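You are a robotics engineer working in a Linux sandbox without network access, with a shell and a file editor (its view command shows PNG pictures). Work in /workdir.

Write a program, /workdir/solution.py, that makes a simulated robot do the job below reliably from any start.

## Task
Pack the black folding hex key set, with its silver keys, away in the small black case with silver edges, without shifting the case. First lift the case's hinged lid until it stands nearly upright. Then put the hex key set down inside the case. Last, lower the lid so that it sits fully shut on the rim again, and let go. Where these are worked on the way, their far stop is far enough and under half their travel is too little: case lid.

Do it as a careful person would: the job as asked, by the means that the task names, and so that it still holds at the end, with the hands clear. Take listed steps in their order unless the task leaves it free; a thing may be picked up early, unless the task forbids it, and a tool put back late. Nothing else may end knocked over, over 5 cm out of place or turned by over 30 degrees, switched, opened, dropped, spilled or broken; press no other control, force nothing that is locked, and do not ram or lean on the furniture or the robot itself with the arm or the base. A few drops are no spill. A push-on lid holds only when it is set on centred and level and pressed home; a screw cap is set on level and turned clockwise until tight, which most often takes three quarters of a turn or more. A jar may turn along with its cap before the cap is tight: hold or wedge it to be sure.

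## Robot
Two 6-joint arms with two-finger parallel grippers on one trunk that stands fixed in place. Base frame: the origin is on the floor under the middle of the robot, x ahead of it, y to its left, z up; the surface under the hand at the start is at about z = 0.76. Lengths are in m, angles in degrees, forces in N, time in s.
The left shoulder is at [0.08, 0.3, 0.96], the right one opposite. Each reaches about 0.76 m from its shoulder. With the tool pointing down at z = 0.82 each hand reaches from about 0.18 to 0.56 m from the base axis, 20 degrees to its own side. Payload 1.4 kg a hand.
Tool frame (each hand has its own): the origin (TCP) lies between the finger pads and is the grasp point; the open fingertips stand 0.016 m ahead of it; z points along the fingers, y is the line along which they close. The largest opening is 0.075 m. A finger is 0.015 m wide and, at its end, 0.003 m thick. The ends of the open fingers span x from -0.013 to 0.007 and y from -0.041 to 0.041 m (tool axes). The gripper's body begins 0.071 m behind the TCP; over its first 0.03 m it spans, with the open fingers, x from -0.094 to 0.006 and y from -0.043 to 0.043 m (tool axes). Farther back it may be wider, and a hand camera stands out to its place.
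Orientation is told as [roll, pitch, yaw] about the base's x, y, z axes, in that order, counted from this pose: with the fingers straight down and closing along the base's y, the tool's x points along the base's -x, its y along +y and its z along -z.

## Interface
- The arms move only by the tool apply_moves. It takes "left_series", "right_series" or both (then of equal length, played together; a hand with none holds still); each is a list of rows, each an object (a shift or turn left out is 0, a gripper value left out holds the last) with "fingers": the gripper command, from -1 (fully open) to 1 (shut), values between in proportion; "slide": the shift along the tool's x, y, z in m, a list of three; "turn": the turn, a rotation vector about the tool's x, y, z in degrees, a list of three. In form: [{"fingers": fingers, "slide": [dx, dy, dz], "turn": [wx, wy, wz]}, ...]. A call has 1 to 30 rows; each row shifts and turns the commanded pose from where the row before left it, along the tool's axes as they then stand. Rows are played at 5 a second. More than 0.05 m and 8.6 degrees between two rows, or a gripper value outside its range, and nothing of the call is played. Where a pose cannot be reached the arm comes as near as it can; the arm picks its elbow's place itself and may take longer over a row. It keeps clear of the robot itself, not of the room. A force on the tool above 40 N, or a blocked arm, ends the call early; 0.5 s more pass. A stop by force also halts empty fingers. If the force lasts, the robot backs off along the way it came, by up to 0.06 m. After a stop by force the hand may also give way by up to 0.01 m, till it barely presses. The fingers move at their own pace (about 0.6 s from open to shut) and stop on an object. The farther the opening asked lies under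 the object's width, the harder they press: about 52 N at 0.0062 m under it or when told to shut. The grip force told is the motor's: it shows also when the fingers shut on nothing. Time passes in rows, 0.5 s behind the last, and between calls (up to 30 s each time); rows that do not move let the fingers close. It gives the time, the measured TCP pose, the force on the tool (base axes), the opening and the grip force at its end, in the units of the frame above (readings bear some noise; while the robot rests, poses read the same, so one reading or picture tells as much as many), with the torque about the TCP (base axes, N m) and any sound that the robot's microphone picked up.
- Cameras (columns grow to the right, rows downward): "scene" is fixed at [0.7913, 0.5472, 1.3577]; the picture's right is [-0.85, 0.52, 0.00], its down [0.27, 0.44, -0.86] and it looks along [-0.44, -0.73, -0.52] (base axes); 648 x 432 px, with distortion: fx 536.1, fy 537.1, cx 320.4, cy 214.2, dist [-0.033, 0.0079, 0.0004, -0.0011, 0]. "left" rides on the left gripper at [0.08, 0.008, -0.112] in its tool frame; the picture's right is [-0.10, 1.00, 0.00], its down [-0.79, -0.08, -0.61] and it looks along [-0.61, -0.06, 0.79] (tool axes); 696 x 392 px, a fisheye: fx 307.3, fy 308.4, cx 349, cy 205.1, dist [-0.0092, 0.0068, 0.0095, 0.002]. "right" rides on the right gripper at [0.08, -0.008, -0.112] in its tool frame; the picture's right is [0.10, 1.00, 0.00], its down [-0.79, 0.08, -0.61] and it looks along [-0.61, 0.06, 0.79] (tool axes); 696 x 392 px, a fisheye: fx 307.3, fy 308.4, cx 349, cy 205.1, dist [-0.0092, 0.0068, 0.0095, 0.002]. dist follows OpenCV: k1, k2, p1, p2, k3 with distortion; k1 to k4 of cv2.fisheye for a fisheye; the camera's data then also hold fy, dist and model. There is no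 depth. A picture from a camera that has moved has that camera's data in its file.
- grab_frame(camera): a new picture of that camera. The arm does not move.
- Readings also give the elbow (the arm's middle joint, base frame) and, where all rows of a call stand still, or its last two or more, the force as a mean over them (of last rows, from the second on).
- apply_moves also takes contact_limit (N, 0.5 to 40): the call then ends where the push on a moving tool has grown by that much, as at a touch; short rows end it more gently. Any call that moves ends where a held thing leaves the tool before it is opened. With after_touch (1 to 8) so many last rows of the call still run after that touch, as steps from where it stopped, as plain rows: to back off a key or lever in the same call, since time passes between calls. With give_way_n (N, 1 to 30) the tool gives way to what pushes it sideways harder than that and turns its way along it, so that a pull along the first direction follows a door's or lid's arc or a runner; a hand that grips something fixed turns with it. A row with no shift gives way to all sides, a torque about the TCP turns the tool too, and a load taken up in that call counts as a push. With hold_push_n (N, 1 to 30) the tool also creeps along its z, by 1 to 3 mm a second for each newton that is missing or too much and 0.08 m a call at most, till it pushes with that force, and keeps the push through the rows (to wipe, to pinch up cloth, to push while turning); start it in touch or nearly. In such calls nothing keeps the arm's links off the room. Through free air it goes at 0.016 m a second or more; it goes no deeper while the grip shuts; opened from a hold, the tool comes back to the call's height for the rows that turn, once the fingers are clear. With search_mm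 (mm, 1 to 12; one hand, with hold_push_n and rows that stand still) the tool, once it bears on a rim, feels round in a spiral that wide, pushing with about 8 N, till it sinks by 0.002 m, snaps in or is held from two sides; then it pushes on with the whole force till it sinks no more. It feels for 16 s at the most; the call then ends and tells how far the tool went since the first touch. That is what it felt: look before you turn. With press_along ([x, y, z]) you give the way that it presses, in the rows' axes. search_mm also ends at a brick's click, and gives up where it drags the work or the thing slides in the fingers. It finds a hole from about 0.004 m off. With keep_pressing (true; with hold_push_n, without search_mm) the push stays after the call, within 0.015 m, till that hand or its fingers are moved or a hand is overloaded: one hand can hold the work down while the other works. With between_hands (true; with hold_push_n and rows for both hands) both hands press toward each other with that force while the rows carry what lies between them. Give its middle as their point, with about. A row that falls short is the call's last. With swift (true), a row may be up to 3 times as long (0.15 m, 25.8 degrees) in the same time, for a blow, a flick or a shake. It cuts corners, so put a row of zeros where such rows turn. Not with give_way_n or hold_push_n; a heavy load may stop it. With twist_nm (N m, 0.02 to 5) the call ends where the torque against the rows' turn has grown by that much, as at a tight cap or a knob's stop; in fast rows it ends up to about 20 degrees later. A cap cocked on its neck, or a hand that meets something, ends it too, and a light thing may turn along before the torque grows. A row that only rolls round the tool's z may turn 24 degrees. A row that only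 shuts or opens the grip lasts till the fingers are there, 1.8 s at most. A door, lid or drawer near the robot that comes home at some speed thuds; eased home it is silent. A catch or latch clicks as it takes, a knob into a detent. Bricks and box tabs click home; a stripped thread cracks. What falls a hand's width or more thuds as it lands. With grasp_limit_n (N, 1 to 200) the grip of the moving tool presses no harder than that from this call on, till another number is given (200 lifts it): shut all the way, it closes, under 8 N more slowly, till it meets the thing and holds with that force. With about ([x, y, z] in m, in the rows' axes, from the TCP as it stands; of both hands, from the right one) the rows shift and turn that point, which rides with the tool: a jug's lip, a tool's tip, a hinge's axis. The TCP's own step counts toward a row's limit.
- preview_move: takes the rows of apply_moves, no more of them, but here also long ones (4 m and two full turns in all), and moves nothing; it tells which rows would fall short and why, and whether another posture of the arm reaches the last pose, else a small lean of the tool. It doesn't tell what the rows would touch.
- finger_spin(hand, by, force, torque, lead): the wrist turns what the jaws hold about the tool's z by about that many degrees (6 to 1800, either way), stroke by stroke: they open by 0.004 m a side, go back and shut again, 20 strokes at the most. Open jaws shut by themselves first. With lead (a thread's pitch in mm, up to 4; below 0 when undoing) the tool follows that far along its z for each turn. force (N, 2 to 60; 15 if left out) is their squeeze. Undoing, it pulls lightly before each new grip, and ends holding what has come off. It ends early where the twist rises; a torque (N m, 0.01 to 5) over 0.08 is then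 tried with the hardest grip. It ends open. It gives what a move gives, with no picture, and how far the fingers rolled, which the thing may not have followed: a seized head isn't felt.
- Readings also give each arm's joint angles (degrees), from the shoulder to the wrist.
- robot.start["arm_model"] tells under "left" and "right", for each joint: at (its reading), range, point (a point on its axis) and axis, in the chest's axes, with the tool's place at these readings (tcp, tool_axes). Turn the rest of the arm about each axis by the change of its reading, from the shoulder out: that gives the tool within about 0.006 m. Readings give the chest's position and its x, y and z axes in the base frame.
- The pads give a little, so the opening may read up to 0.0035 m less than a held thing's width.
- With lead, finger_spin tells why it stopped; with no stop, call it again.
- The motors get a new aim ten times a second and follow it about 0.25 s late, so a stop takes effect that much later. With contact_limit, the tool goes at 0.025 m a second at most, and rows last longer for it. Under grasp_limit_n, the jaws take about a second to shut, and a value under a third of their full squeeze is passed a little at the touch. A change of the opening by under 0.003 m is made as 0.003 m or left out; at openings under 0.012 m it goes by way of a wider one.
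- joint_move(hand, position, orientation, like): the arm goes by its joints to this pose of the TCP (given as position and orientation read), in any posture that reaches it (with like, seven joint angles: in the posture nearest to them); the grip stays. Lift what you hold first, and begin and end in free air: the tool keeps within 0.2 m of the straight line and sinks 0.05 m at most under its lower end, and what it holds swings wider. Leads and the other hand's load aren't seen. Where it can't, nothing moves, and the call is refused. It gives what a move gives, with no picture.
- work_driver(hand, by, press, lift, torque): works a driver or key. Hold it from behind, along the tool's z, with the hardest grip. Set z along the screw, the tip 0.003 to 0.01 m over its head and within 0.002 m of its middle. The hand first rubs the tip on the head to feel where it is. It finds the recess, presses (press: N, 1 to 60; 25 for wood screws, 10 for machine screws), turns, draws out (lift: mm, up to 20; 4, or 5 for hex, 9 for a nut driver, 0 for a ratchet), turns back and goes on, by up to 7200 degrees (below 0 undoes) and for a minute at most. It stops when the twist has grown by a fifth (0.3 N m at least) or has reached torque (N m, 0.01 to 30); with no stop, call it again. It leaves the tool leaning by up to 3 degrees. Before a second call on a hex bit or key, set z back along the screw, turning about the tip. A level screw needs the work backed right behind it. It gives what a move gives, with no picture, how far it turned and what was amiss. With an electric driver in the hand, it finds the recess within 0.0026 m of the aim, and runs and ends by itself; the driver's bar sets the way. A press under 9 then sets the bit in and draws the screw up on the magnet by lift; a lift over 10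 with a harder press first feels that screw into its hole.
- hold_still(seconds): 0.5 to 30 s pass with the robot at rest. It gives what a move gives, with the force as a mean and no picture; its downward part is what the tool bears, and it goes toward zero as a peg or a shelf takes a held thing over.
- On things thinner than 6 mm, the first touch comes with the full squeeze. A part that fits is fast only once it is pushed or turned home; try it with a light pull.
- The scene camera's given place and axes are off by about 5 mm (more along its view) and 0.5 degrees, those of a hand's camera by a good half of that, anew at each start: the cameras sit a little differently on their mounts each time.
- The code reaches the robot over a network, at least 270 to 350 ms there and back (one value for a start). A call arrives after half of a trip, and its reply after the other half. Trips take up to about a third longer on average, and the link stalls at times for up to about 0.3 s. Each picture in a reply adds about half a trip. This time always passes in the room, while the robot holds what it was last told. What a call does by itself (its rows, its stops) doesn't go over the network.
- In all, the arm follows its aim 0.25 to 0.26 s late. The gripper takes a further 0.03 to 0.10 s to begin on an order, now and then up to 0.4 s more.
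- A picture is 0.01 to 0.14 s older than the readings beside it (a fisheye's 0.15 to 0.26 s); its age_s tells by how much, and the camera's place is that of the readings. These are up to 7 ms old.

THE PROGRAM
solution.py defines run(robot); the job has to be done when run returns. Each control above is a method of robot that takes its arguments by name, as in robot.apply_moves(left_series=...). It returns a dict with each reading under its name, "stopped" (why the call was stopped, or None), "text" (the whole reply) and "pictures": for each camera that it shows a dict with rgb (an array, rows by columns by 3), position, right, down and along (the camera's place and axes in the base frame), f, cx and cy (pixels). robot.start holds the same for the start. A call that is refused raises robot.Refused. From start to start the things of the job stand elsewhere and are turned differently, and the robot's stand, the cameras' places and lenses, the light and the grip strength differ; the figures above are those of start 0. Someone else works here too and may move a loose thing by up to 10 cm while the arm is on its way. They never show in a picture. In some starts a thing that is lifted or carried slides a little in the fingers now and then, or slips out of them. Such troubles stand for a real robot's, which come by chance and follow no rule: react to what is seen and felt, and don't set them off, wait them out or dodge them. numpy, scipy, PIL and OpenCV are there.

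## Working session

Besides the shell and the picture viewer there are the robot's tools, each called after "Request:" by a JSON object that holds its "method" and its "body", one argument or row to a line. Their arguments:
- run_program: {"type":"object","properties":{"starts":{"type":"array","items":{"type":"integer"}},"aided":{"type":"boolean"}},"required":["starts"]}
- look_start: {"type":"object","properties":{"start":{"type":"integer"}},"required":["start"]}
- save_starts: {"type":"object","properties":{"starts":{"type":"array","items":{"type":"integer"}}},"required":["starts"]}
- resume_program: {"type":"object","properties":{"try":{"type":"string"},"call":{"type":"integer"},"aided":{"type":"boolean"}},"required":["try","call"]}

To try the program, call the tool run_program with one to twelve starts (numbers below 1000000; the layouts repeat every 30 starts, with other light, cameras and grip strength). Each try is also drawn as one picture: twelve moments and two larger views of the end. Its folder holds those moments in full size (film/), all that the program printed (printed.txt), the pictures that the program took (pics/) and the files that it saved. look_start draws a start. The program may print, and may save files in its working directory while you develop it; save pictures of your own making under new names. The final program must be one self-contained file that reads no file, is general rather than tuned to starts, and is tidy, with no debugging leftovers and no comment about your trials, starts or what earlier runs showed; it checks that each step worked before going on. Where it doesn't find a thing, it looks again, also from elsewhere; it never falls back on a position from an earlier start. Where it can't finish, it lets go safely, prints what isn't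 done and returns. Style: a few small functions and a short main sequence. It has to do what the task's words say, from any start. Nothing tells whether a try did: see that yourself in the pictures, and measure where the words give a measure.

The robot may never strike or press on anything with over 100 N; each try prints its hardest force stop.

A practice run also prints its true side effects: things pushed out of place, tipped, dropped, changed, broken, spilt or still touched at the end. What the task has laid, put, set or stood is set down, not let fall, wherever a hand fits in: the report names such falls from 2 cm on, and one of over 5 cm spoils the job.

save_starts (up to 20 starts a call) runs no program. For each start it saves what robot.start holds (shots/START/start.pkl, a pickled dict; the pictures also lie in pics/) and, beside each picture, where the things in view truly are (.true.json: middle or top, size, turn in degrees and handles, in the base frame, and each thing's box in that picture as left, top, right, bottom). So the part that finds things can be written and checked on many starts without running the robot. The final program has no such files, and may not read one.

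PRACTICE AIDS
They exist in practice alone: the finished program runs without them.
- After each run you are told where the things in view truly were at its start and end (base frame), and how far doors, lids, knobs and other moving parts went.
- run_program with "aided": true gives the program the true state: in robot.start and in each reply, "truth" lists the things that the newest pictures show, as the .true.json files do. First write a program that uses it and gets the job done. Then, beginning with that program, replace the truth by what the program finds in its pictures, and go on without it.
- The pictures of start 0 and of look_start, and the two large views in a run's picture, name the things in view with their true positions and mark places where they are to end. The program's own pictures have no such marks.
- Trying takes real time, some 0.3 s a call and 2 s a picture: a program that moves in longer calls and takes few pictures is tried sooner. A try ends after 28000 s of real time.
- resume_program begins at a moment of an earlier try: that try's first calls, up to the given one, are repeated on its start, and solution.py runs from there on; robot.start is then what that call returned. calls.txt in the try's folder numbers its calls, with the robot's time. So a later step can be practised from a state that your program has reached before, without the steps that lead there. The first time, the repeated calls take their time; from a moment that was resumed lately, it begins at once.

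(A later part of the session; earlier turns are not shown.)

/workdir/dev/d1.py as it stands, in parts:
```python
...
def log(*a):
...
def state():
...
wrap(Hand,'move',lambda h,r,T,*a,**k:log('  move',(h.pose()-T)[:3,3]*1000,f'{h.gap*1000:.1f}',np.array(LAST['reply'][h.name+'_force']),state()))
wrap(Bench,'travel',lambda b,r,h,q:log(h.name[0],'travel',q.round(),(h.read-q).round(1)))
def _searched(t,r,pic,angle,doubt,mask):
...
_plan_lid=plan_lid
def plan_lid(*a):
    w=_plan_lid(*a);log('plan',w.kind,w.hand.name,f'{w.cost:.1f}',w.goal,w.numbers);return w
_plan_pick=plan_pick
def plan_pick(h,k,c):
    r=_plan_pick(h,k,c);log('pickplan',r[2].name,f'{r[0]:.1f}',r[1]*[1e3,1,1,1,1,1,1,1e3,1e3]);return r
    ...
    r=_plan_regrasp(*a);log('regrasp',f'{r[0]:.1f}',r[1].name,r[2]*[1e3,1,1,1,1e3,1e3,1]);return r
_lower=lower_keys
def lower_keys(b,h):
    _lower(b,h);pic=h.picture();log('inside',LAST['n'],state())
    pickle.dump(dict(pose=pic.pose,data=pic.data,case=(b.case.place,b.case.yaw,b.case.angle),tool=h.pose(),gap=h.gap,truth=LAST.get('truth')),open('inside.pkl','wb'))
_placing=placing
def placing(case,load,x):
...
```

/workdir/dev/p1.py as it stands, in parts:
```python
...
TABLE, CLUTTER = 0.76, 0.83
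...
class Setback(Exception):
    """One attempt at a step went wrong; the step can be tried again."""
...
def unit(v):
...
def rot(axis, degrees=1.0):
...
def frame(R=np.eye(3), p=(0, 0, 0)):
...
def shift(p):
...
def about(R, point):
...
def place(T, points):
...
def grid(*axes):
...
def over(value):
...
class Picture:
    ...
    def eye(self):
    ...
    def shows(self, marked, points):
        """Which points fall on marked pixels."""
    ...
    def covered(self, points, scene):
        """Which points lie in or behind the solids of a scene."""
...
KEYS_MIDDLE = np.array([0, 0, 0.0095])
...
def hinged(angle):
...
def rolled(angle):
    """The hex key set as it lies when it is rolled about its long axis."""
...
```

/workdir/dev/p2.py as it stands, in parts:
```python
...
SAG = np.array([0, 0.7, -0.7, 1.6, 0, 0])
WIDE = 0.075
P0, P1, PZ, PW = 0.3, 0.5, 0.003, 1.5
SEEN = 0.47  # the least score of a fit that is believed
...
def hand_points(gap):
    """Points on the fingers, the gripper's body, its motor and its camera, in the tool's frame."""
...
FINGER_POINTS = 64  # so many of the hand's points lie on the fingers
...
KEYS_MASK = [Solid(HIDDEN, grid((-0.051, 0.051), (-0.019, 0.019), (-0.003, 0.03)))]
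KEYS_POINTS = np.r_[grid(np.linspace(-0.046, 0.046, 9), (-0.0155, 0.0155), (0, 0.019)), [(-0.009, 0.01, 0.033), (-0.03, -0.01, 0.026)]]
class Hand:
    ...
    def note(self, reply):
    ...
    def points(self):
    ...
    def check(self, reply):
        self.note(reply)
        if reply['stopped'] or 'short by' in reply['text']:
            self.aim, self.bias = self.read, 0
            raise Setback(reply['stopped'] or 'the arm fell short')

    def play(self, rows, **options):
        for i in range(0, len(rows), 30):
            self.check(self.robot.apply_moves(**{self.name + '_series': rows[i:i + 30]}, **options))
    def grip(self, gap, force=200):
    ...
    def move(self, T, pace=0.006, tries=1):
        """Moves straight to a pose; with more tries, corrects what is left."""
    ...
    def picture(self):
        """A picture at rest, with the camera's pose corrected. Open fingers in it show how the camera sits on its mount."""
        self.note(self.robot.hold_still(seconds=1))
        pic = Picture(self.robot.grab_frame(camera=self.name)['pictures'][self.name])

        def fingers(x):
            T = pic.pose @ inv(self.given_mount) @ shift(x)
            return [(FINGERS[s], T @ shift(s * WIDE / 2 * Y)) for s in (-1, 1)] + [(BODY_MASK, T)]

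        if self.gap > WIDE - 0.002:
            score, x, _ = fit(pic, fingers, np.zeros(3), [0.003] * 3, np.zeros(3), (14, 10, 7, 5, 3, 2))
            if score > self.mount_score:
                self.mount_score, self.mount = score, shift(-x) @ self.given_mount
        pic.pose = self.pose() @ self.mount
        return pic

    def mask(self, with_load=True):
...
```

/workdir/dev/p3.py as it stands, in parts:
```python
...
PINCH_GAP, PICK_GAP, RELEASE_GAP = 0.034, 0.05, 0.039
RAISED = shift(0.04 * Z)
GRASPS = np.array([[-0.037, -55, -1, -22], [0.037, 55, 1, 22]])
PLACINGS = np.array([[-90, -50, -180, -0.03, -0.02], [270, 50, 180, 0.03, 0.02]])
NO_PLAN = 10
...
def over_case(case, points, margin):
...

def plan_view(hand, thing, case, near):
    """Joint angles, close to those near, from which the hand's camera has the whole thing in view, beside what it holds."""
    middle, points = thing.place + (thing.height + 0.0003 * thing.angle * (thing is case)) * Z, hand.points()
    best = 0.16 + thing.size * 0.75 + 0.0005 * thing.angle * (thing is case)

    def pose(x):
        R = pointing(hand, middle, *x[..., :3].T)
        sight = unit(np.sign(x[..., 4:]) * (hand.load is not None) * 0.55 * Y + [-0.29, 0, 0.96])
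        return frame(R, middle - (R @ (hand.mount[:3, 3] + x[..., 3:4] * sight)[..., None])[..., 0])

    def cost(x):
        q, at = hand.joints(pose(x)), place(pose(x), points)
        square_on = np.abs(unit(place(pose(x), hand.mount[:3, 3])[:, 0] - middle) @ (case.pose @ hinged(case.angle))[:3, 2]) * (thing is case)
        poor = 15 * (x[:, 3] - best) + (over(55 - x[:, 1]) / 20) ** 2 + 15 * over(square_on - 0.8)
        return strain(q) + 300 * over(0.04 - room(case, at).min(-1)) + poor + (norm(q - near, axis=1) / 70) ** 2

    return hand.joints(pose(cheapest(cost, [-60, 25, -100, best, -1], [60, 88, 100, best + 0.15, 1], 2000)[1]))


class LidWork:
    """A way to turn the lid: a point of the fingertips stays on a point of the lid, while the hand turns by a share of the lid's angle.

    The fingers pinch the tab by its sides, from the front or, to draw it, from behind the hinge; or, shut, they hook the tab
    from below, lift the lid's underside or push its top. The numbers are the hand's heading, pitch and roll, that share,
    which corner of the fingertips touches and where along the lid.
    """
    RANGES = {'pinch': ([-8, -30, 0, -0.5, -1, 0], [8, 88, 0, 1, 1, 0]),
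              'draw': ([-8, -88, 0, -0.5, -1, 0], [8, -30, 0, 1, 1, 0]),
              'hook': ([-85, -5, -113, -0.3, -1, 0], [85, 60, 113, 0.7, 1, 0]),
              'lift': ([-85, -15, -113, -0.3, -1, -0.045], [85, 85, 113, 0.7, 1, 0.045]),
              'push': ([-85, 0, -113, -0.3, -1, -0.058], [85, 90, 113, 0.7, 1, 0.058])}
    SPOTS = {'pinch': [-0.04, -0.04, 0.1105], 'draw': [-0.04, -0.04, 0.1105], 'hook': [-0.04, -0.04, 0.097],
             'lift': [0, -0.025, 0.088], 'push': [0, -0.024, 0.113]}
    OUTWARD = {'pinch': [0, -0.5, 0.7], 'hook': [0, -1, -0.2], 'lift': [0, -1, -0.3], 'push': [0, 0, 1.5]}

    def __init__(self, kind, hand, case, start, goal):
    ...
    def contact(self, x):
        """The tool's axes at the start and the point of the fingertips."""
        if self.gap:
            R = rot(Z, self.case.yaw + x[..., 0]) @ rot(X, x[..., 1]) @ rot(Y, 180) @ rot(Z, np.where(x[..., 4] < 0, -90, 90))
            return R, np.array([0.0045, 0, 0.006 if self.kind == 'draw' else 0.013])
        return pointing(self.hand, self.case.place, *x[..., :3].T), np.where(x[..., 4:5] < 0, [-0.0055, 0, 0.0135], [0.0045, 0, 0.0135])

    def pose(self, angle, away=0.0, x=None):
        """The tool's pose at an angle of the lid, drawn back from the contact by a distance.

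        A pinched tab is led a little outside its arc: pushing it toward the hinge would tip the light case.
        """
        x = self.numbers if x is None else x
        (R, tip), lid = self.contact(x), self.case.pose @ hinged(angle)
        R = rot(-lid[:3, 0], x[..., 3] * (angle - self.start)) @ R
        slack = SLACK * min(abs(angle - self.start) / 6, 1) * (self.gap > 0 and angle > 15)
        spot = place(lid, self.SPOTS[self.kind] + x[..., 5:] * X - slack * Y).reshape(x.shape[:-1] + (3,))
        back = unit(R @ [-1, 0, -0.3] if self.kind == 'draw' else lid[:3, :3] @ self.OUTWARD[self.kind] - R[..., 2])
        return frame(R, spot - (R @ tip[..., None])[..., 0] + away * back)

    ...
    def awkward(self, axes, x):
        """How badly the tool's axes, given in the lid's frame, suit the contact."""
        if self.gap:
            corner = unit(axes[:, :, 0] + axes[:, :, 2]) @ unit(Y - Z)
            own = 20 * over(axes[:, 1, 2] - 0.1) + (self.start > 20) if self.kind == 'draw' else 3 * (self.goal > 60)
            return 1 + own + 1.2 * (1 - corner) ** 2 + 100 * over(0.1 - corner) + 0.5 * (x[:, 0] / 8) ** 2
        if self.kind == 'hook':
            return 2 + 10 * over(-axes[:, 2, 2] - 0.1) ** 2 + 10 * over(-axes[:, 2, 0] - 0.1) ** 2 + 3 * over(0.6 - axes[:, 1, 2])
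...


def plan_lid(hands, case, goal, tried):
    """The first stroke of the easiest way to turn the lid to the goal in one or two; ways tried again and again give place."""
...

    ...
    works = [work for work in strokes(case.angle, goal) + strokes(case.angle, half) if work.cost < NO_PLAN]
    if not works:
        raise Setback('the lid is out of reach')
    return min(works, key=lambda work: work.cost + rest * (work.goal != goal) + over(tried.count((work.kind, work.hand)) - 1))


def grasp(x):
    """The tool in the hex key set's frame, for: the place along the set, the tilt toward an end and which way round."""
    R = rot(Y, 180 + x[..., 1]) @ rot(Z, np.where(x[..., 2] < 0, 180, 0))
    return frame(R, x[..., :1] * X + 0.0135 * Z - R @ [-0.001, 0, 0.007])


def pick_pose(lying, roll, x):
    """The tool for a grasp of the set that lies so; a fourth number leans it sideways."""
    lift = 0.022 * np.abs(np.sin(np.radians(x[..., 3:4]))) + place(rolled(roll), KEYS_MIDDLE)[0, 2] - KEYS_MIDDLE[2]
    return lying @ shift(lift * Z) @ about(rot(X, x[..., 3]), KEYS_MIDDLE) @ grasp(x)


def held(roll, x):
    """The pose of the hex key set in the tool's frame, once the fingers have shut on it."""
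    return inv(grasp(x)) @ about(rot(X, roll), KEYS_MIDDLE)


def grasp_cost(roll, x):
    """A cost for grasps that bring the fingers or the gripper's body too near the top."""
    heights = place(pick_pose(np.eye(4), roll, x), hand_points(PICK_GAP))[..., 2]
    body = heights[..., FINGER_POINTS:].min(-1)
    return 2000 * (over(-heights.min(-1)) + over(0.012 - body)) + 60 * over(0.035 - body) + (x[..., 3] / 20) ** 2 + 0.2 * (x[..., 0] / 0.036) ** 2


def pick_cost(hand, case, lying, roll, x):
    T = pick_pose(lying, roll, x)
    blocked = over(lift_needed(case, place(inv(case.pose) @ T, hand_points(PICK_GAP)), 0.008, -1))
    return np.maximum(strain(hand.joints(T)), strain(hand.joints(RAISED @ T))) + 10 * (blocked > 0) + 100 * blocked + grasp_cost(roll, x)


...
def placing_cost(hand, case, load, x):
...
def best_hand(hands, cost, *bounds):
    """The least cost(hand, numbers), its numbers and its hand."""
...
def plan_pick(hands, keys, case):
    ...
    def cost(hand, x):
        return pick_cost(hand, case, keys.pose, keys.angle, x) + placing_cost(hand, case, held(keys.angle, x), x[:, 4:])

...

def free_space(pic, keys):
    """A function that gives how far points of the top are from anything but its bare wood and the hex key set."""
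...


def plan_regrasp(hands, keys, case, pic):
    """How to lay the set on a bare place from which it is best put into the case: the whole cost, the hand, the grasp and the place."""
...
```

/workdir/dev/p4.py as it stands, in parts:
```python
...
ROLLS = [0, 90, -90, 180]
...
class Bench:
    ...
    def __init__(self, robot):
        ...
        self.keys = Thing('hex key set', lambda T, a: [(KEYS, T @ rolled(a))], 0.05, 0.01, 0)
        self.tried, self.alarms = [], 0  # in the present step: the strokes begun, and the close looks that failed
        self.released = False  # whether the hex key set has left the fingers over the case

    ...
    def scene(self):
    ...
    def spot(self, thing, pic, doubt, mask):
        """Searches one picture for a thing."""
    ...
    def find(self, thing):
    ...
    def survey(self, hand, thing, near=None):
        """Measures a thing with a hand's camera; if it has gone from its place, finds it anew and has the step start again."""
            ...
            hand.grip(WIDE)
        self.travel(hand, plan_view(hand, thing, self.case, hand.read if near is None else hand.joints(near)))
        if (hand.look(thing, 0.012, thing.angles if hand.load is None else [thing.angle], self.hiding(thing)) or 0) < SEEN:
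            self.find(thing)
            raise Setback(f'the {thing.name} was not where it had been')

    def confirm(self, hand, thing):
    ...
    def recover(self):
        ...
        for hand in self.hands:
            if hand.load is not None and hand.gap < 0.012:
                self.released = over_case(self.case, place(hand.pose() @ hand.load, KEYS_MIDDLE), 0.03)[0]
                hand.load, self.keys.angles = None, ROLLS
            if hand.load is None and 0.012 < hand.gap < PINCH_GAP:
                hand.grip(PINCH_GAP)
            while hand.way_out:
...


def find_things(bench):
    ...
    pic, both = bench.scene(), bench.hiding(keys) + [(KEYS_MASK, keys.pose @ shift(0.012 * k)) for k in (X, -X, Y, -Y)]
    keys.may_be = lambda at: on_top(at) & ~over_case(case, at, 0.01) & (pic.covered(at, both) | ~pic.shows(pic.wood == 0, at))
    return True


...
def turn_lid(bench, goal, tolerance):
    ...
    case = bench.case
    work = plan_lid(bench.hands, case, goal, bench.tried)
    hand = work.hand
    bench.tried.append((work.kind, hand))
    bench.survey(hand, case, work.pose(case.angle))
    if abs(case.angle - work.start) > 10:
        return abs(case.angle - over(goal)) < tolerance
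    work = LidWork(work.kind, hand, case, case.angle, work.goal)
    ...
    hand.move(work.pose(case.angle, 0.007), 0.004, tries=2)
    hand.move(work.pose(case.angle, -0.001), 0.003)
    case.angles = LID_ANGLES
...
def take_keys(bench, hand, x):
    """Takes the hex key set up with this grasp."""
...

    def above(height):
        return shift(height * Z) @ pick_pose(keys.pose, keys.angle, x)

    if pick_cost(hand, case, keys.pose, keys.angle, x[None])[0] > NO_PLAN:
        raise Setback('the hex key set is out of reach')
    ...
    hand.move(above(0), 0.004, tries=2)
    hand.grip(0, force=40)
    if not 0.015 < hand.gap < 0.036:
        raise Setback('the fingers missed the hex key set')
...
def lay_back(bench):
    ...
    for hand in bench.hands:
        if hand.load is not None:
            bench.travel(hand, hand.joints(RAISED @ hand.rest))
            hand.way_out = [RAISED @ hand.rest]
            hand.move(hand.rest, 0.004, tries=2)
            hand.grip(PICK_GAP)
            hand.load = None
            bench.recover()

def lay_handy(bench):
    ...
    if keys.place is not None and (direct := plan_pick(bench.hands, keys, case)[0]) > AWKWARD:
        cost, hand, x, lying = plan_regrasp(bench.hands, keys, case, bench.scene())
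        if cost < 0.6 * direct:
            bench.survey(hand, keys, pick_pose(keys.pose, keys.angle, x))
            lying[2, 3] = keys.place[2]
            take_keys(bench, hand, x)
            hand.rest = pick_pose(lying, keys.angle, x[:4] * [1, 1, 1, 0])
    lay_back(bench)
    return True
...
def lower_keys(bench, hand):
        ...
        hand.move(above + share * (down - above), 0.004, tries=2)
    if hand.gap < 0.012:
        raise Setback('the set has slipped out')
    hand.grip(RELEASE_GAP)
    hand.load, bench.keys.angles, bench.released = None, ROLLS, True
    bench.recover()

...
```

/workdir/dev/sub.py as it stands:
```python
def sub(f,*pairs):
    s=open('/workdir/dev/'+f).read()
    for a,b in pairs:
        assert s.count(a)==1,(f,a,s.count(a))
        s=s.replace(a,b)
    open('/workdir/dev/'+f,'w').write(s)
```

View /workdir/viz/d.png

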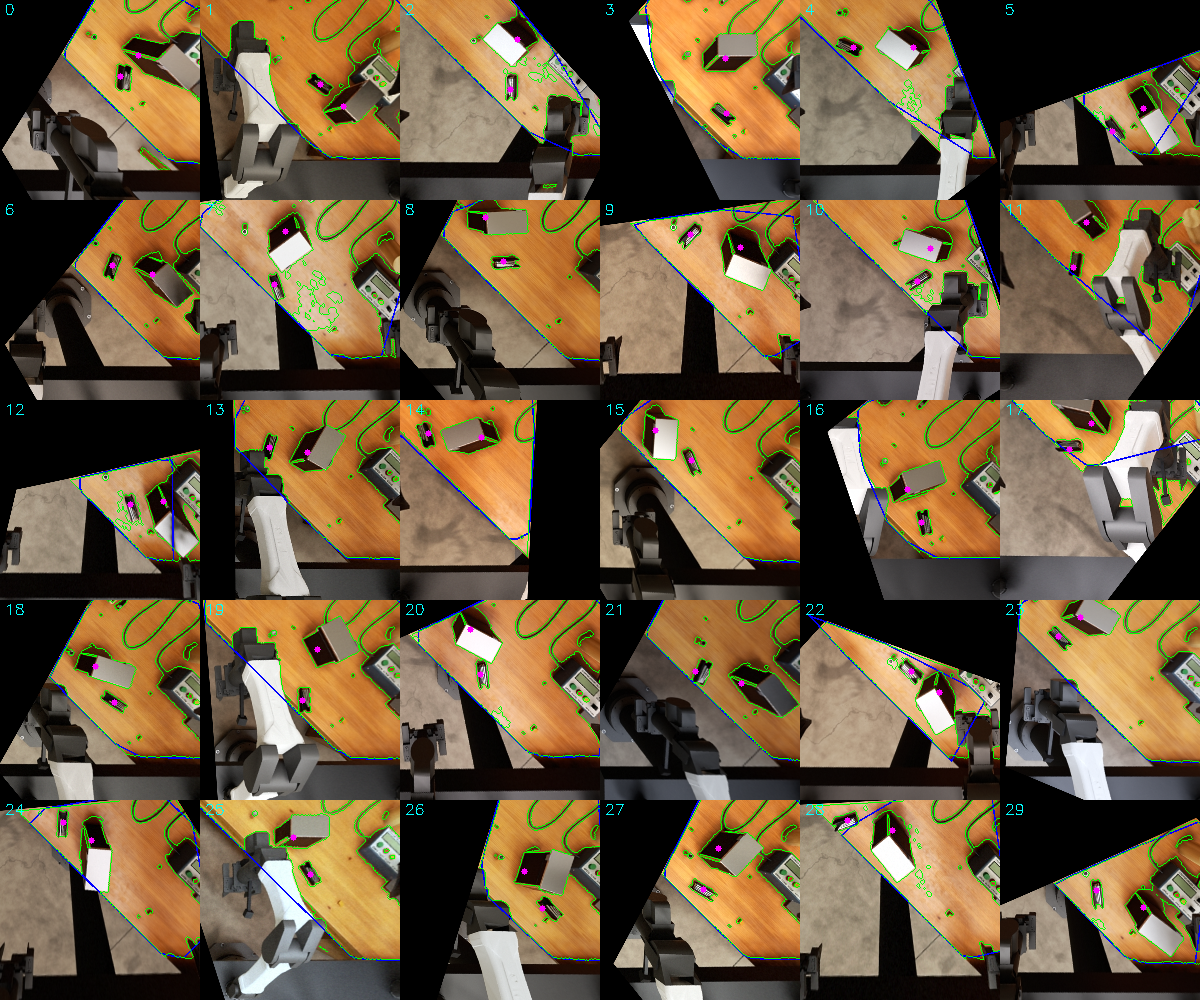

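```bash
cd /workdir/dev; python3 - <<'E'
from sub import sub
sub('p2.py',
("""            raise Setback(reply['stopped'] or 'the arm fell short')
""","""            raise Setback(reply['stopped'] or 'the arm fell short')
        if self.load is not None and self.gap < EMPTY:
            raise Setback('the hex key set has slipped out')
"""),
("WIDE = 0.075\n","WIDE, EMPTY = 0.075, 0.012\n"),
("        self.note(self.robot.hold_still(seconds=1))\n","        self.check(self.robot.hold_still(seconds=1))\n"))
sub('p3.py',
("GRASPS = np.array([[-0.037, -55, -1, -22], [0.037, 55, 1, 22]])","GRASPS = np.array([[-0.035, -55, -1, -20], [0.035, 55, 1, 20]])"),
("""def plan_view(hand, thing, case, near):
    \"\"\"Joint angles, close to those near, from which the hand's camera has the whole thing in view, beside what it holds.\"\"\"
""","""class Top:
    \"\"\"The bench top as a picture shows it: where its wood is bare, but for the hex key set, and where it ends.\"\"\"
    CELLS = grid(np.arange(200) * 0.004, np.arange(200) * 0.004 - 0.4, [TABLE])

    def __init__(self, pic, keys):
        red, warm = pic.planes
        plain = cv2.erode(red, np.ones((2, 2))) > 0.72 * cv2.medianBlur(red.astype(np.uint8), 21)
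        bare = pic.shows(pic.wood * plain * (warm > 0.5 * np.quantile(warm, 0.97)), self.CELLS)
        own = pic.covered(self.CELLS, [(KEYS_MASK, keys.pose @ shift(0.005 * k)) for k in (X, -X, Y, -Y)])
        self.spaces = 0.004 * distance_transform_edt((bare | own).reshape(200, 200))
        self.edges = ConvexHull(np.r_[self.CELLS[self.spaces.ravel() > 0.035], place(keys.pose, KEYS_POINTS) + 0.02 * (X - Y)][:, :2]).equations

    def space(self, points):
        \"\"\"How far points are from anything but bare wood.\"\"\"
        return map_coordinates(self.spaces, np.moveaxis((points - self.CELLS[0])[..., :2] / 0.004, -1, 0), order=1)

    def outside(self, points):
        \"\"\"How far points are beyond the inner part of the top.\"\"\"
        return over((points[..., :2] @ self.edges[:, :2].T + self.edges[:, 2]).max(-1))


def plan_view(hand, thing, case, top, near):
    \"\"\"Joint angles, close to those near, from which the hand's camera has the whole thing in view.

    An open lid is seen partly from its side, which tells its angle. What the hand holds is kept out of the way and over the top.
    \"\"\"
"""),
("""        square_on = np.abs(unit(place(pose(x), hand.mount[:3, 3])[:, 0] - middle) @ (case.pose @ hinged(case.angle))[:3, 2]) * (thing is case)
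        poor = 15 * (x[:, 3] - best) + (over(55 - x[:, 1]) / 20) ** 2 + 15 * over(square_on - 0.8)
""","""        sight = np.abs(unit(place(pose(x), hand.mount[:3, 3])[:, 0] - middle) @ (case.pose @ hinged(case.angle))[:3, :3])
        poor = 15 * (x[:, 3] - best) + (over(55 - x[:, 1]) / 20) ** 2 + 15 * over(sight[:, 2] - 0.8) * (thing is case)
        if hand.load is not None:
            poor += 80 * top.outside(pose(x)[:, :3, 3])
        elif thing is case and len(case.angles) > 1:
            poor += 12 * over(0.5 - sight[:, 0])
"""),
("'draw': ([-8, -88, 0, -0.5, -1, 0], [8, -30, 0, 1, 1, 0])","'draw': ([-8, -88, 0, -0.5, -1, 0], [8, -30, 0, 1, 1, 0.009])"),
("return R, np.array([0.0045, 0, 0.006 if self.kind == 'draw' else 0.013])","return R, [0.0045, 0, 0.013] - x[..., 5:] * Z"),
("x[..., 5:] * X - slack * Y)","x[..., 5:] * X * (self.gap == 0) - slack * Y)"),
("own = 20 * over(axes[:, 1, 2] - 0.1) + (self.start > 20) if","own = 20 * over(axes[:, 1, 2] - 0.1) + 100 * (0.009 - x[:, 5]) + (self.start > 20) if"),
("which corner of the fingertips touches and where along the lid.","which corner of the fingertips touches, and where along the lid or how far the fingers reach past the tab."),
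("""def grasp(x):
    \"\"\"The tool in the hex key set's frame, for: the place along the set, the tilt toward an end and which way round.\"\"\"
    R = rot(Y, 180 + x[..., 1]) @ rot(Z, np.where(x[..., 2] < 0, 180, 0))
    return frame(R, x[..., :1] * X + 0.0135 * Z - R @ [-0.001, 0, 0.007])


def pick_pose(lying, roll, x):
    \"\"\"The tool for a grasp of the set that lies so; a fourth number leans it sideways.\"\"\"
    lift = 0.022 * np.abs(np.sin(np.radians(x[..., 3:4]))) + place(rolled(roll), KEYS_MIDDLE)[0, 2] - KEYS_MIDDLE[2]
    return lying @ shift(lift * Z) @ about(rot(X, x[..., 3]), KEYS_MIDDLE) @ grasp(x)


def held(roll, x):
    \"\"\"The pose of the hex key set in the tool's frame, once the fingers have shut on it.\"\"\"
    return inv(grasp(x)) @ about(rot(X, roll), KEYS_MIDDLE)
""","""def grasp(x):
    \"\"\"The tool over the hex key set, its fingertips just clear of the top.

    The numbers are the place along the set, the tilt toward an end, which way round the hand is and its lean to one side.
    \"\"\"
    R = rot(Y, 180 + x[..., 1]) @ rot(Z, np.where(x[..., 2] < 0, 180, 0))
    tilt, lean = np.radians(np.abs(x[..., 1:2])), np.radians(np.abs(x[..., 3:4]))
    height = 0.0012 + 0.009 * np.cos(tilt) + 0.008 * np.sin(tilt) + 0.027 * np.sin(lean)
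    return frame(R, x[..., :1] * X + height * Z - R @ [-0.001, 0, 0.007])


def pick_pose(lying, x):
    return lying @ about(rot(X, x[..., 3]), KEYS_MIDDLE) @ grasp(x)


def held(roll, x):
    \"\"\"The pose of the hex key set in the tool's frame, once the fingers have shut on it.\"\"\"
    return inv(grasp(x)) @ rolled(roll)
"""),
("""def grasp_cost(roll, x):
    \"\"\"A cost for grasps that bring the fingers or the gripper's body too near the top.\"\"\"
    heights = place(pick_pose(np.eye(4), roll, x), hand_points(PICK_GAP))[..., 2]
    body = heights[..., FINGER_POINTS:].min(-1)
    return 2000 * (over(-heights.min(-1)) + over(0.012 - body)) + 60 * over(0.035 - body) + (x[..., 3] / 20) ** 2 + 0.2 * (x[..., 0] / 0.036) ** 2


def pick_cost(hand, case, lying, roll, x):
    T = pick_pose(lying, roll, x)
""","""def grasp_cost(x):
    \"\"\"A cost for grasps that lean, and so hold badly, or that bring the fingers or the gripper's body too near the top.\"\"\"
    heights = place(pick_pose(np.eye(4), x), hand_points(PICK_GAP))[..., 2]
    body = heights[..., FINGER_POINTS:].min(-1)
    return 2000 * (over(-heights.min(-1)) + over(0.012 - body)) + 60 * over(0.035 - body) + (x[..., 3] / 8) ** 2 + 0.3 * (x[..., 0] / 0.035) ** 2


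def pick_cost(hand, case, lying, x):
    T = pick_pose(lying, x)
"""),
("100 * blocked + grasp_cost(roll, x)","100 * blocked + grasp_cost(x)"),
("return pick_cost(hand, case, keys.pose, keys.angle, x) + placing_cost","return pick_cost(hand, case, keys.pose, x) + placing_cost"),
)
s=open('p3.py').read()
a=s.index('def free_space(')
s=s[:a]+'''def plan_regrasp(hands, keys, case, top):
    """How to lay the set on a bare place from which it is best put into the case: the whole cost, the hand, the grasp and the place."""
    def lying(x):
        return frame(rot(Z, x[..., 6]), keys.place + x[..., 4:6] @ [X, Y])

    def packing(hand, x):
        return grasp_cost(x) + placing_cost(hand, case, held(keys.angle, x), x[:, 4:])

    def moving(hand, x):
        free = top.space(place(lying(x), KEYS_POINTS)).min(-1)
        there = pick_cost(hand, case, lying(x), x[:, :4] * [1, 1, 1, 0]) + pick_cost(second, case, lying(x), wanted)
        return pick_cost(hand, case, keys.pose, x) + there + 1000 * over(0.04 - free) + 30 * over(0.07 - free) + 5 * norm(x[:, 4:6], axis=1)

    last_cost, wanted, second = best_hand(hands, packing, *np.c_[GRASPS * [1, 0.8, 1, 0], PLACINGS], 40000)
    first_cost, x, first = best_hand(hands, moving, *np.c_[GRASPS, np.outer([-1, 1], [0.25, 0.4, 180])], 30000)
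    return first_cost + last_cost, first, x, lying(x)
'''
open('p3.py','w').write(s)
sub('p4.py',
("        self.tried, self.alarms = [], 0  #","        self.top = None\n        self.tried, self.alarms = [], 0  #"),
("plan_view(hand, thing, self.case, hand.read if","plan_view(hand, thing, self.case, self.top, hand.read if"),
("""            self.find(thing)
            raise Setback(f'the {thing.name} was not where it had been')
""","""            if not self.spot(thing, hand.picture(), 2, hand.mask()):
                self.find(thing)
            raise Setback(f'the {thing.name} was not where it had been')
"""),
("""            if hand.load is not None and hand.gap < 0.012:
                self.released = over_case(self.case, place(hand.pose() @ hand.load, KEYS_MIDDLE), 0.03)[0]
                hand.load, self.keys.angles = None, ROLLS
            if hand.load is None and 0.012 < hand.gap < PINCH_GAP:
""","""            if hand.load is not None:
                hand.note(self.robot.hold_still(seconds=1))
            if hand.load is not None and hand.gap < EMPTY:
                self.released = over_case(self.case, place(hand.pose() @ hand.load, KEYS_MIDDLE), 0.01)[0]
                hand.load, self.keys.angles = None, ROLLS
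            if hand.load is None and EMPTY < hand.gap < PINCH_GAP - 0.003:
"""),
("    keys.may_be = lambda","    bench.top = Top(pic, keys)\n    keys.may_be = lambda"),
("""    work = plan_lid(bench.hands, case, goal, bench.tried)
    hand = work.hand
""","""    work = plan_lid(bench.hands, case, goal, bench.tried)
    if work is None:
        bench.find(case)
        raise Setback('the lid is out of reach')
    hand, tolerance = work.hand, tolerance * (1 + 0.15 * len(bench.tried))
"""),
("hand.move(work.pose(case.angle, -0.001), 0.003)","hand.move(work.pose(case.angle, -0.003 if work.kind == 'draw' else -0.001), 0.003)"),
("pick_pose(keys.pose, keys.angle, x)\n\n    if pick_cost(hand, case, keys.pose, keys.angle, x[None])[0] > NO_PLAN:","pick_pose(keys.pose, x)\n\n    if pick_cost(hand, case, keys.pose, x[None])[0] - grasp_cost(x) > NO_PLAN:"),
("    hand.grip(0, force=40)\n","    hand.grip(0)\n"),
("""plan_regrasp(bench.hands, keys, case, bench.scene())""","""plan_regrasp(bench.hands, keys, case, Top(bench.scene(), keys))"""),
("""            bench.survey(hand, keys, pick_pose(keys.pose, keys.angle, x))
            lying[2, 3] = keys.place[2]
            take_keys(bench, hand, x)
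            hand.rest = pick_pose(lying, keys.angle, x[:4] * [1, 1, 1, 0])
""","""            bench.survey(hand, keys, pick_pose(keys.pose, x))
            lying[2, 3] = keys.place[2]
            take_keys(bench, hand, x)
            hand.rest = lying @ grasp(x)
"""),
("    bench.survey(hand, keys, pick_pose(keys.pose, keys.angle, x))\n    take_keys(bench, hand, plan","    bench.survey(hand, keys, pick_pose(keys.pose, x))\n    take_keys(bench, hand, plan"),
("""    if hand.gap < 0.012:
        raise Setback('the set has slipped out')
    hand.grip(RELEASE_GAP)
    hand.load, bench.keys.angles, bench.released = None, ROLLS, True
""","""    hand.grip(RELEASE_GAP)
    hand.load, bench.keys.angles, bench.released = None, ROLLS, True
"""))
sub('p3.py',("""    if not works:
        raise Setback('the lid is out of reach')
    return min(works, key=lambda work: work.cost + rest * (work.goal != goal) + over(tried.count((work.kind, work.hand)) - 1))
""","""    return min(works, default=None, key=lambda work: work.cost + rest * (work.goal != goal) + over(tried.count((work.kind, work.hand)) - 1))
"""))
sub('d1.py',("w=_plan_lid(*a);log('plan',w.kind,w.hand.name,f'{w.cost:.1f}',w.goal,w.numbers);return w","w=_plan_lid(*a)\n    if w: log('plan',w.kind,w.hand.name,f'{w.cost:.1f}',w.goal,w.numbers*[1,1,1,1,1,1e3])\n    return w"),
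("""_lower=lower_keys
def lower_keys(b,h):
    _lower(b,h);pic=h.picture();log('inside',LAST['n'],state())
    pickle.dump(dict(pose=pic.pose,data=pic.data,case=(b.case.place,b.case.yaw,b.case.angle),tool=h.pose(),gap=h.gap,truth=LAST.get('truth')),open('inside.pkl','wb'))
""",""),
("log(h.name[0],'travel',q.round(),(h.read-q).round(1))","log(h.name[0],'travel',q.round(),(h.read-q).round(1),f'OUT {b.top.outside(h.pose()[:3,3])*1e3:.0f}' if h.load is not None else '')"))
E
cat t42.py | head -50
```

```text
from drop import *
from common import load as ld
for s in map(int,sys.argv[1:]):
    hands,case,keys=setup(s);case.angle=86
    for h in hands: h.offsets=SAG
    def rep(tag):
        c,x,h=plan_pick(hands,keys,case);load=held(0,x);down,above,pc=placing(case,load,x[None,4:]);T=inv(case.pose)@down[0]
        print(s,tag,h.name[0],f'{c:.1f} {pc[0]:.1f} low {place(T@load,KEYS_POINTS)[:,2].min()*1e3:.0f}',(x*[1e3,1,1,1,1,1,1,1e3,1e3]).round().astype(int),trial(T,load),flush=True);return c
    if rep('')>12:
        c,h,x,lying=plan_regrasp(hands,keys,case,Picture(ld(s)[0]['pictures']['scene']));keys.place,keys.yaw=lying[:3,3],x[6];rep(f'   staged {c:.1f}')
```

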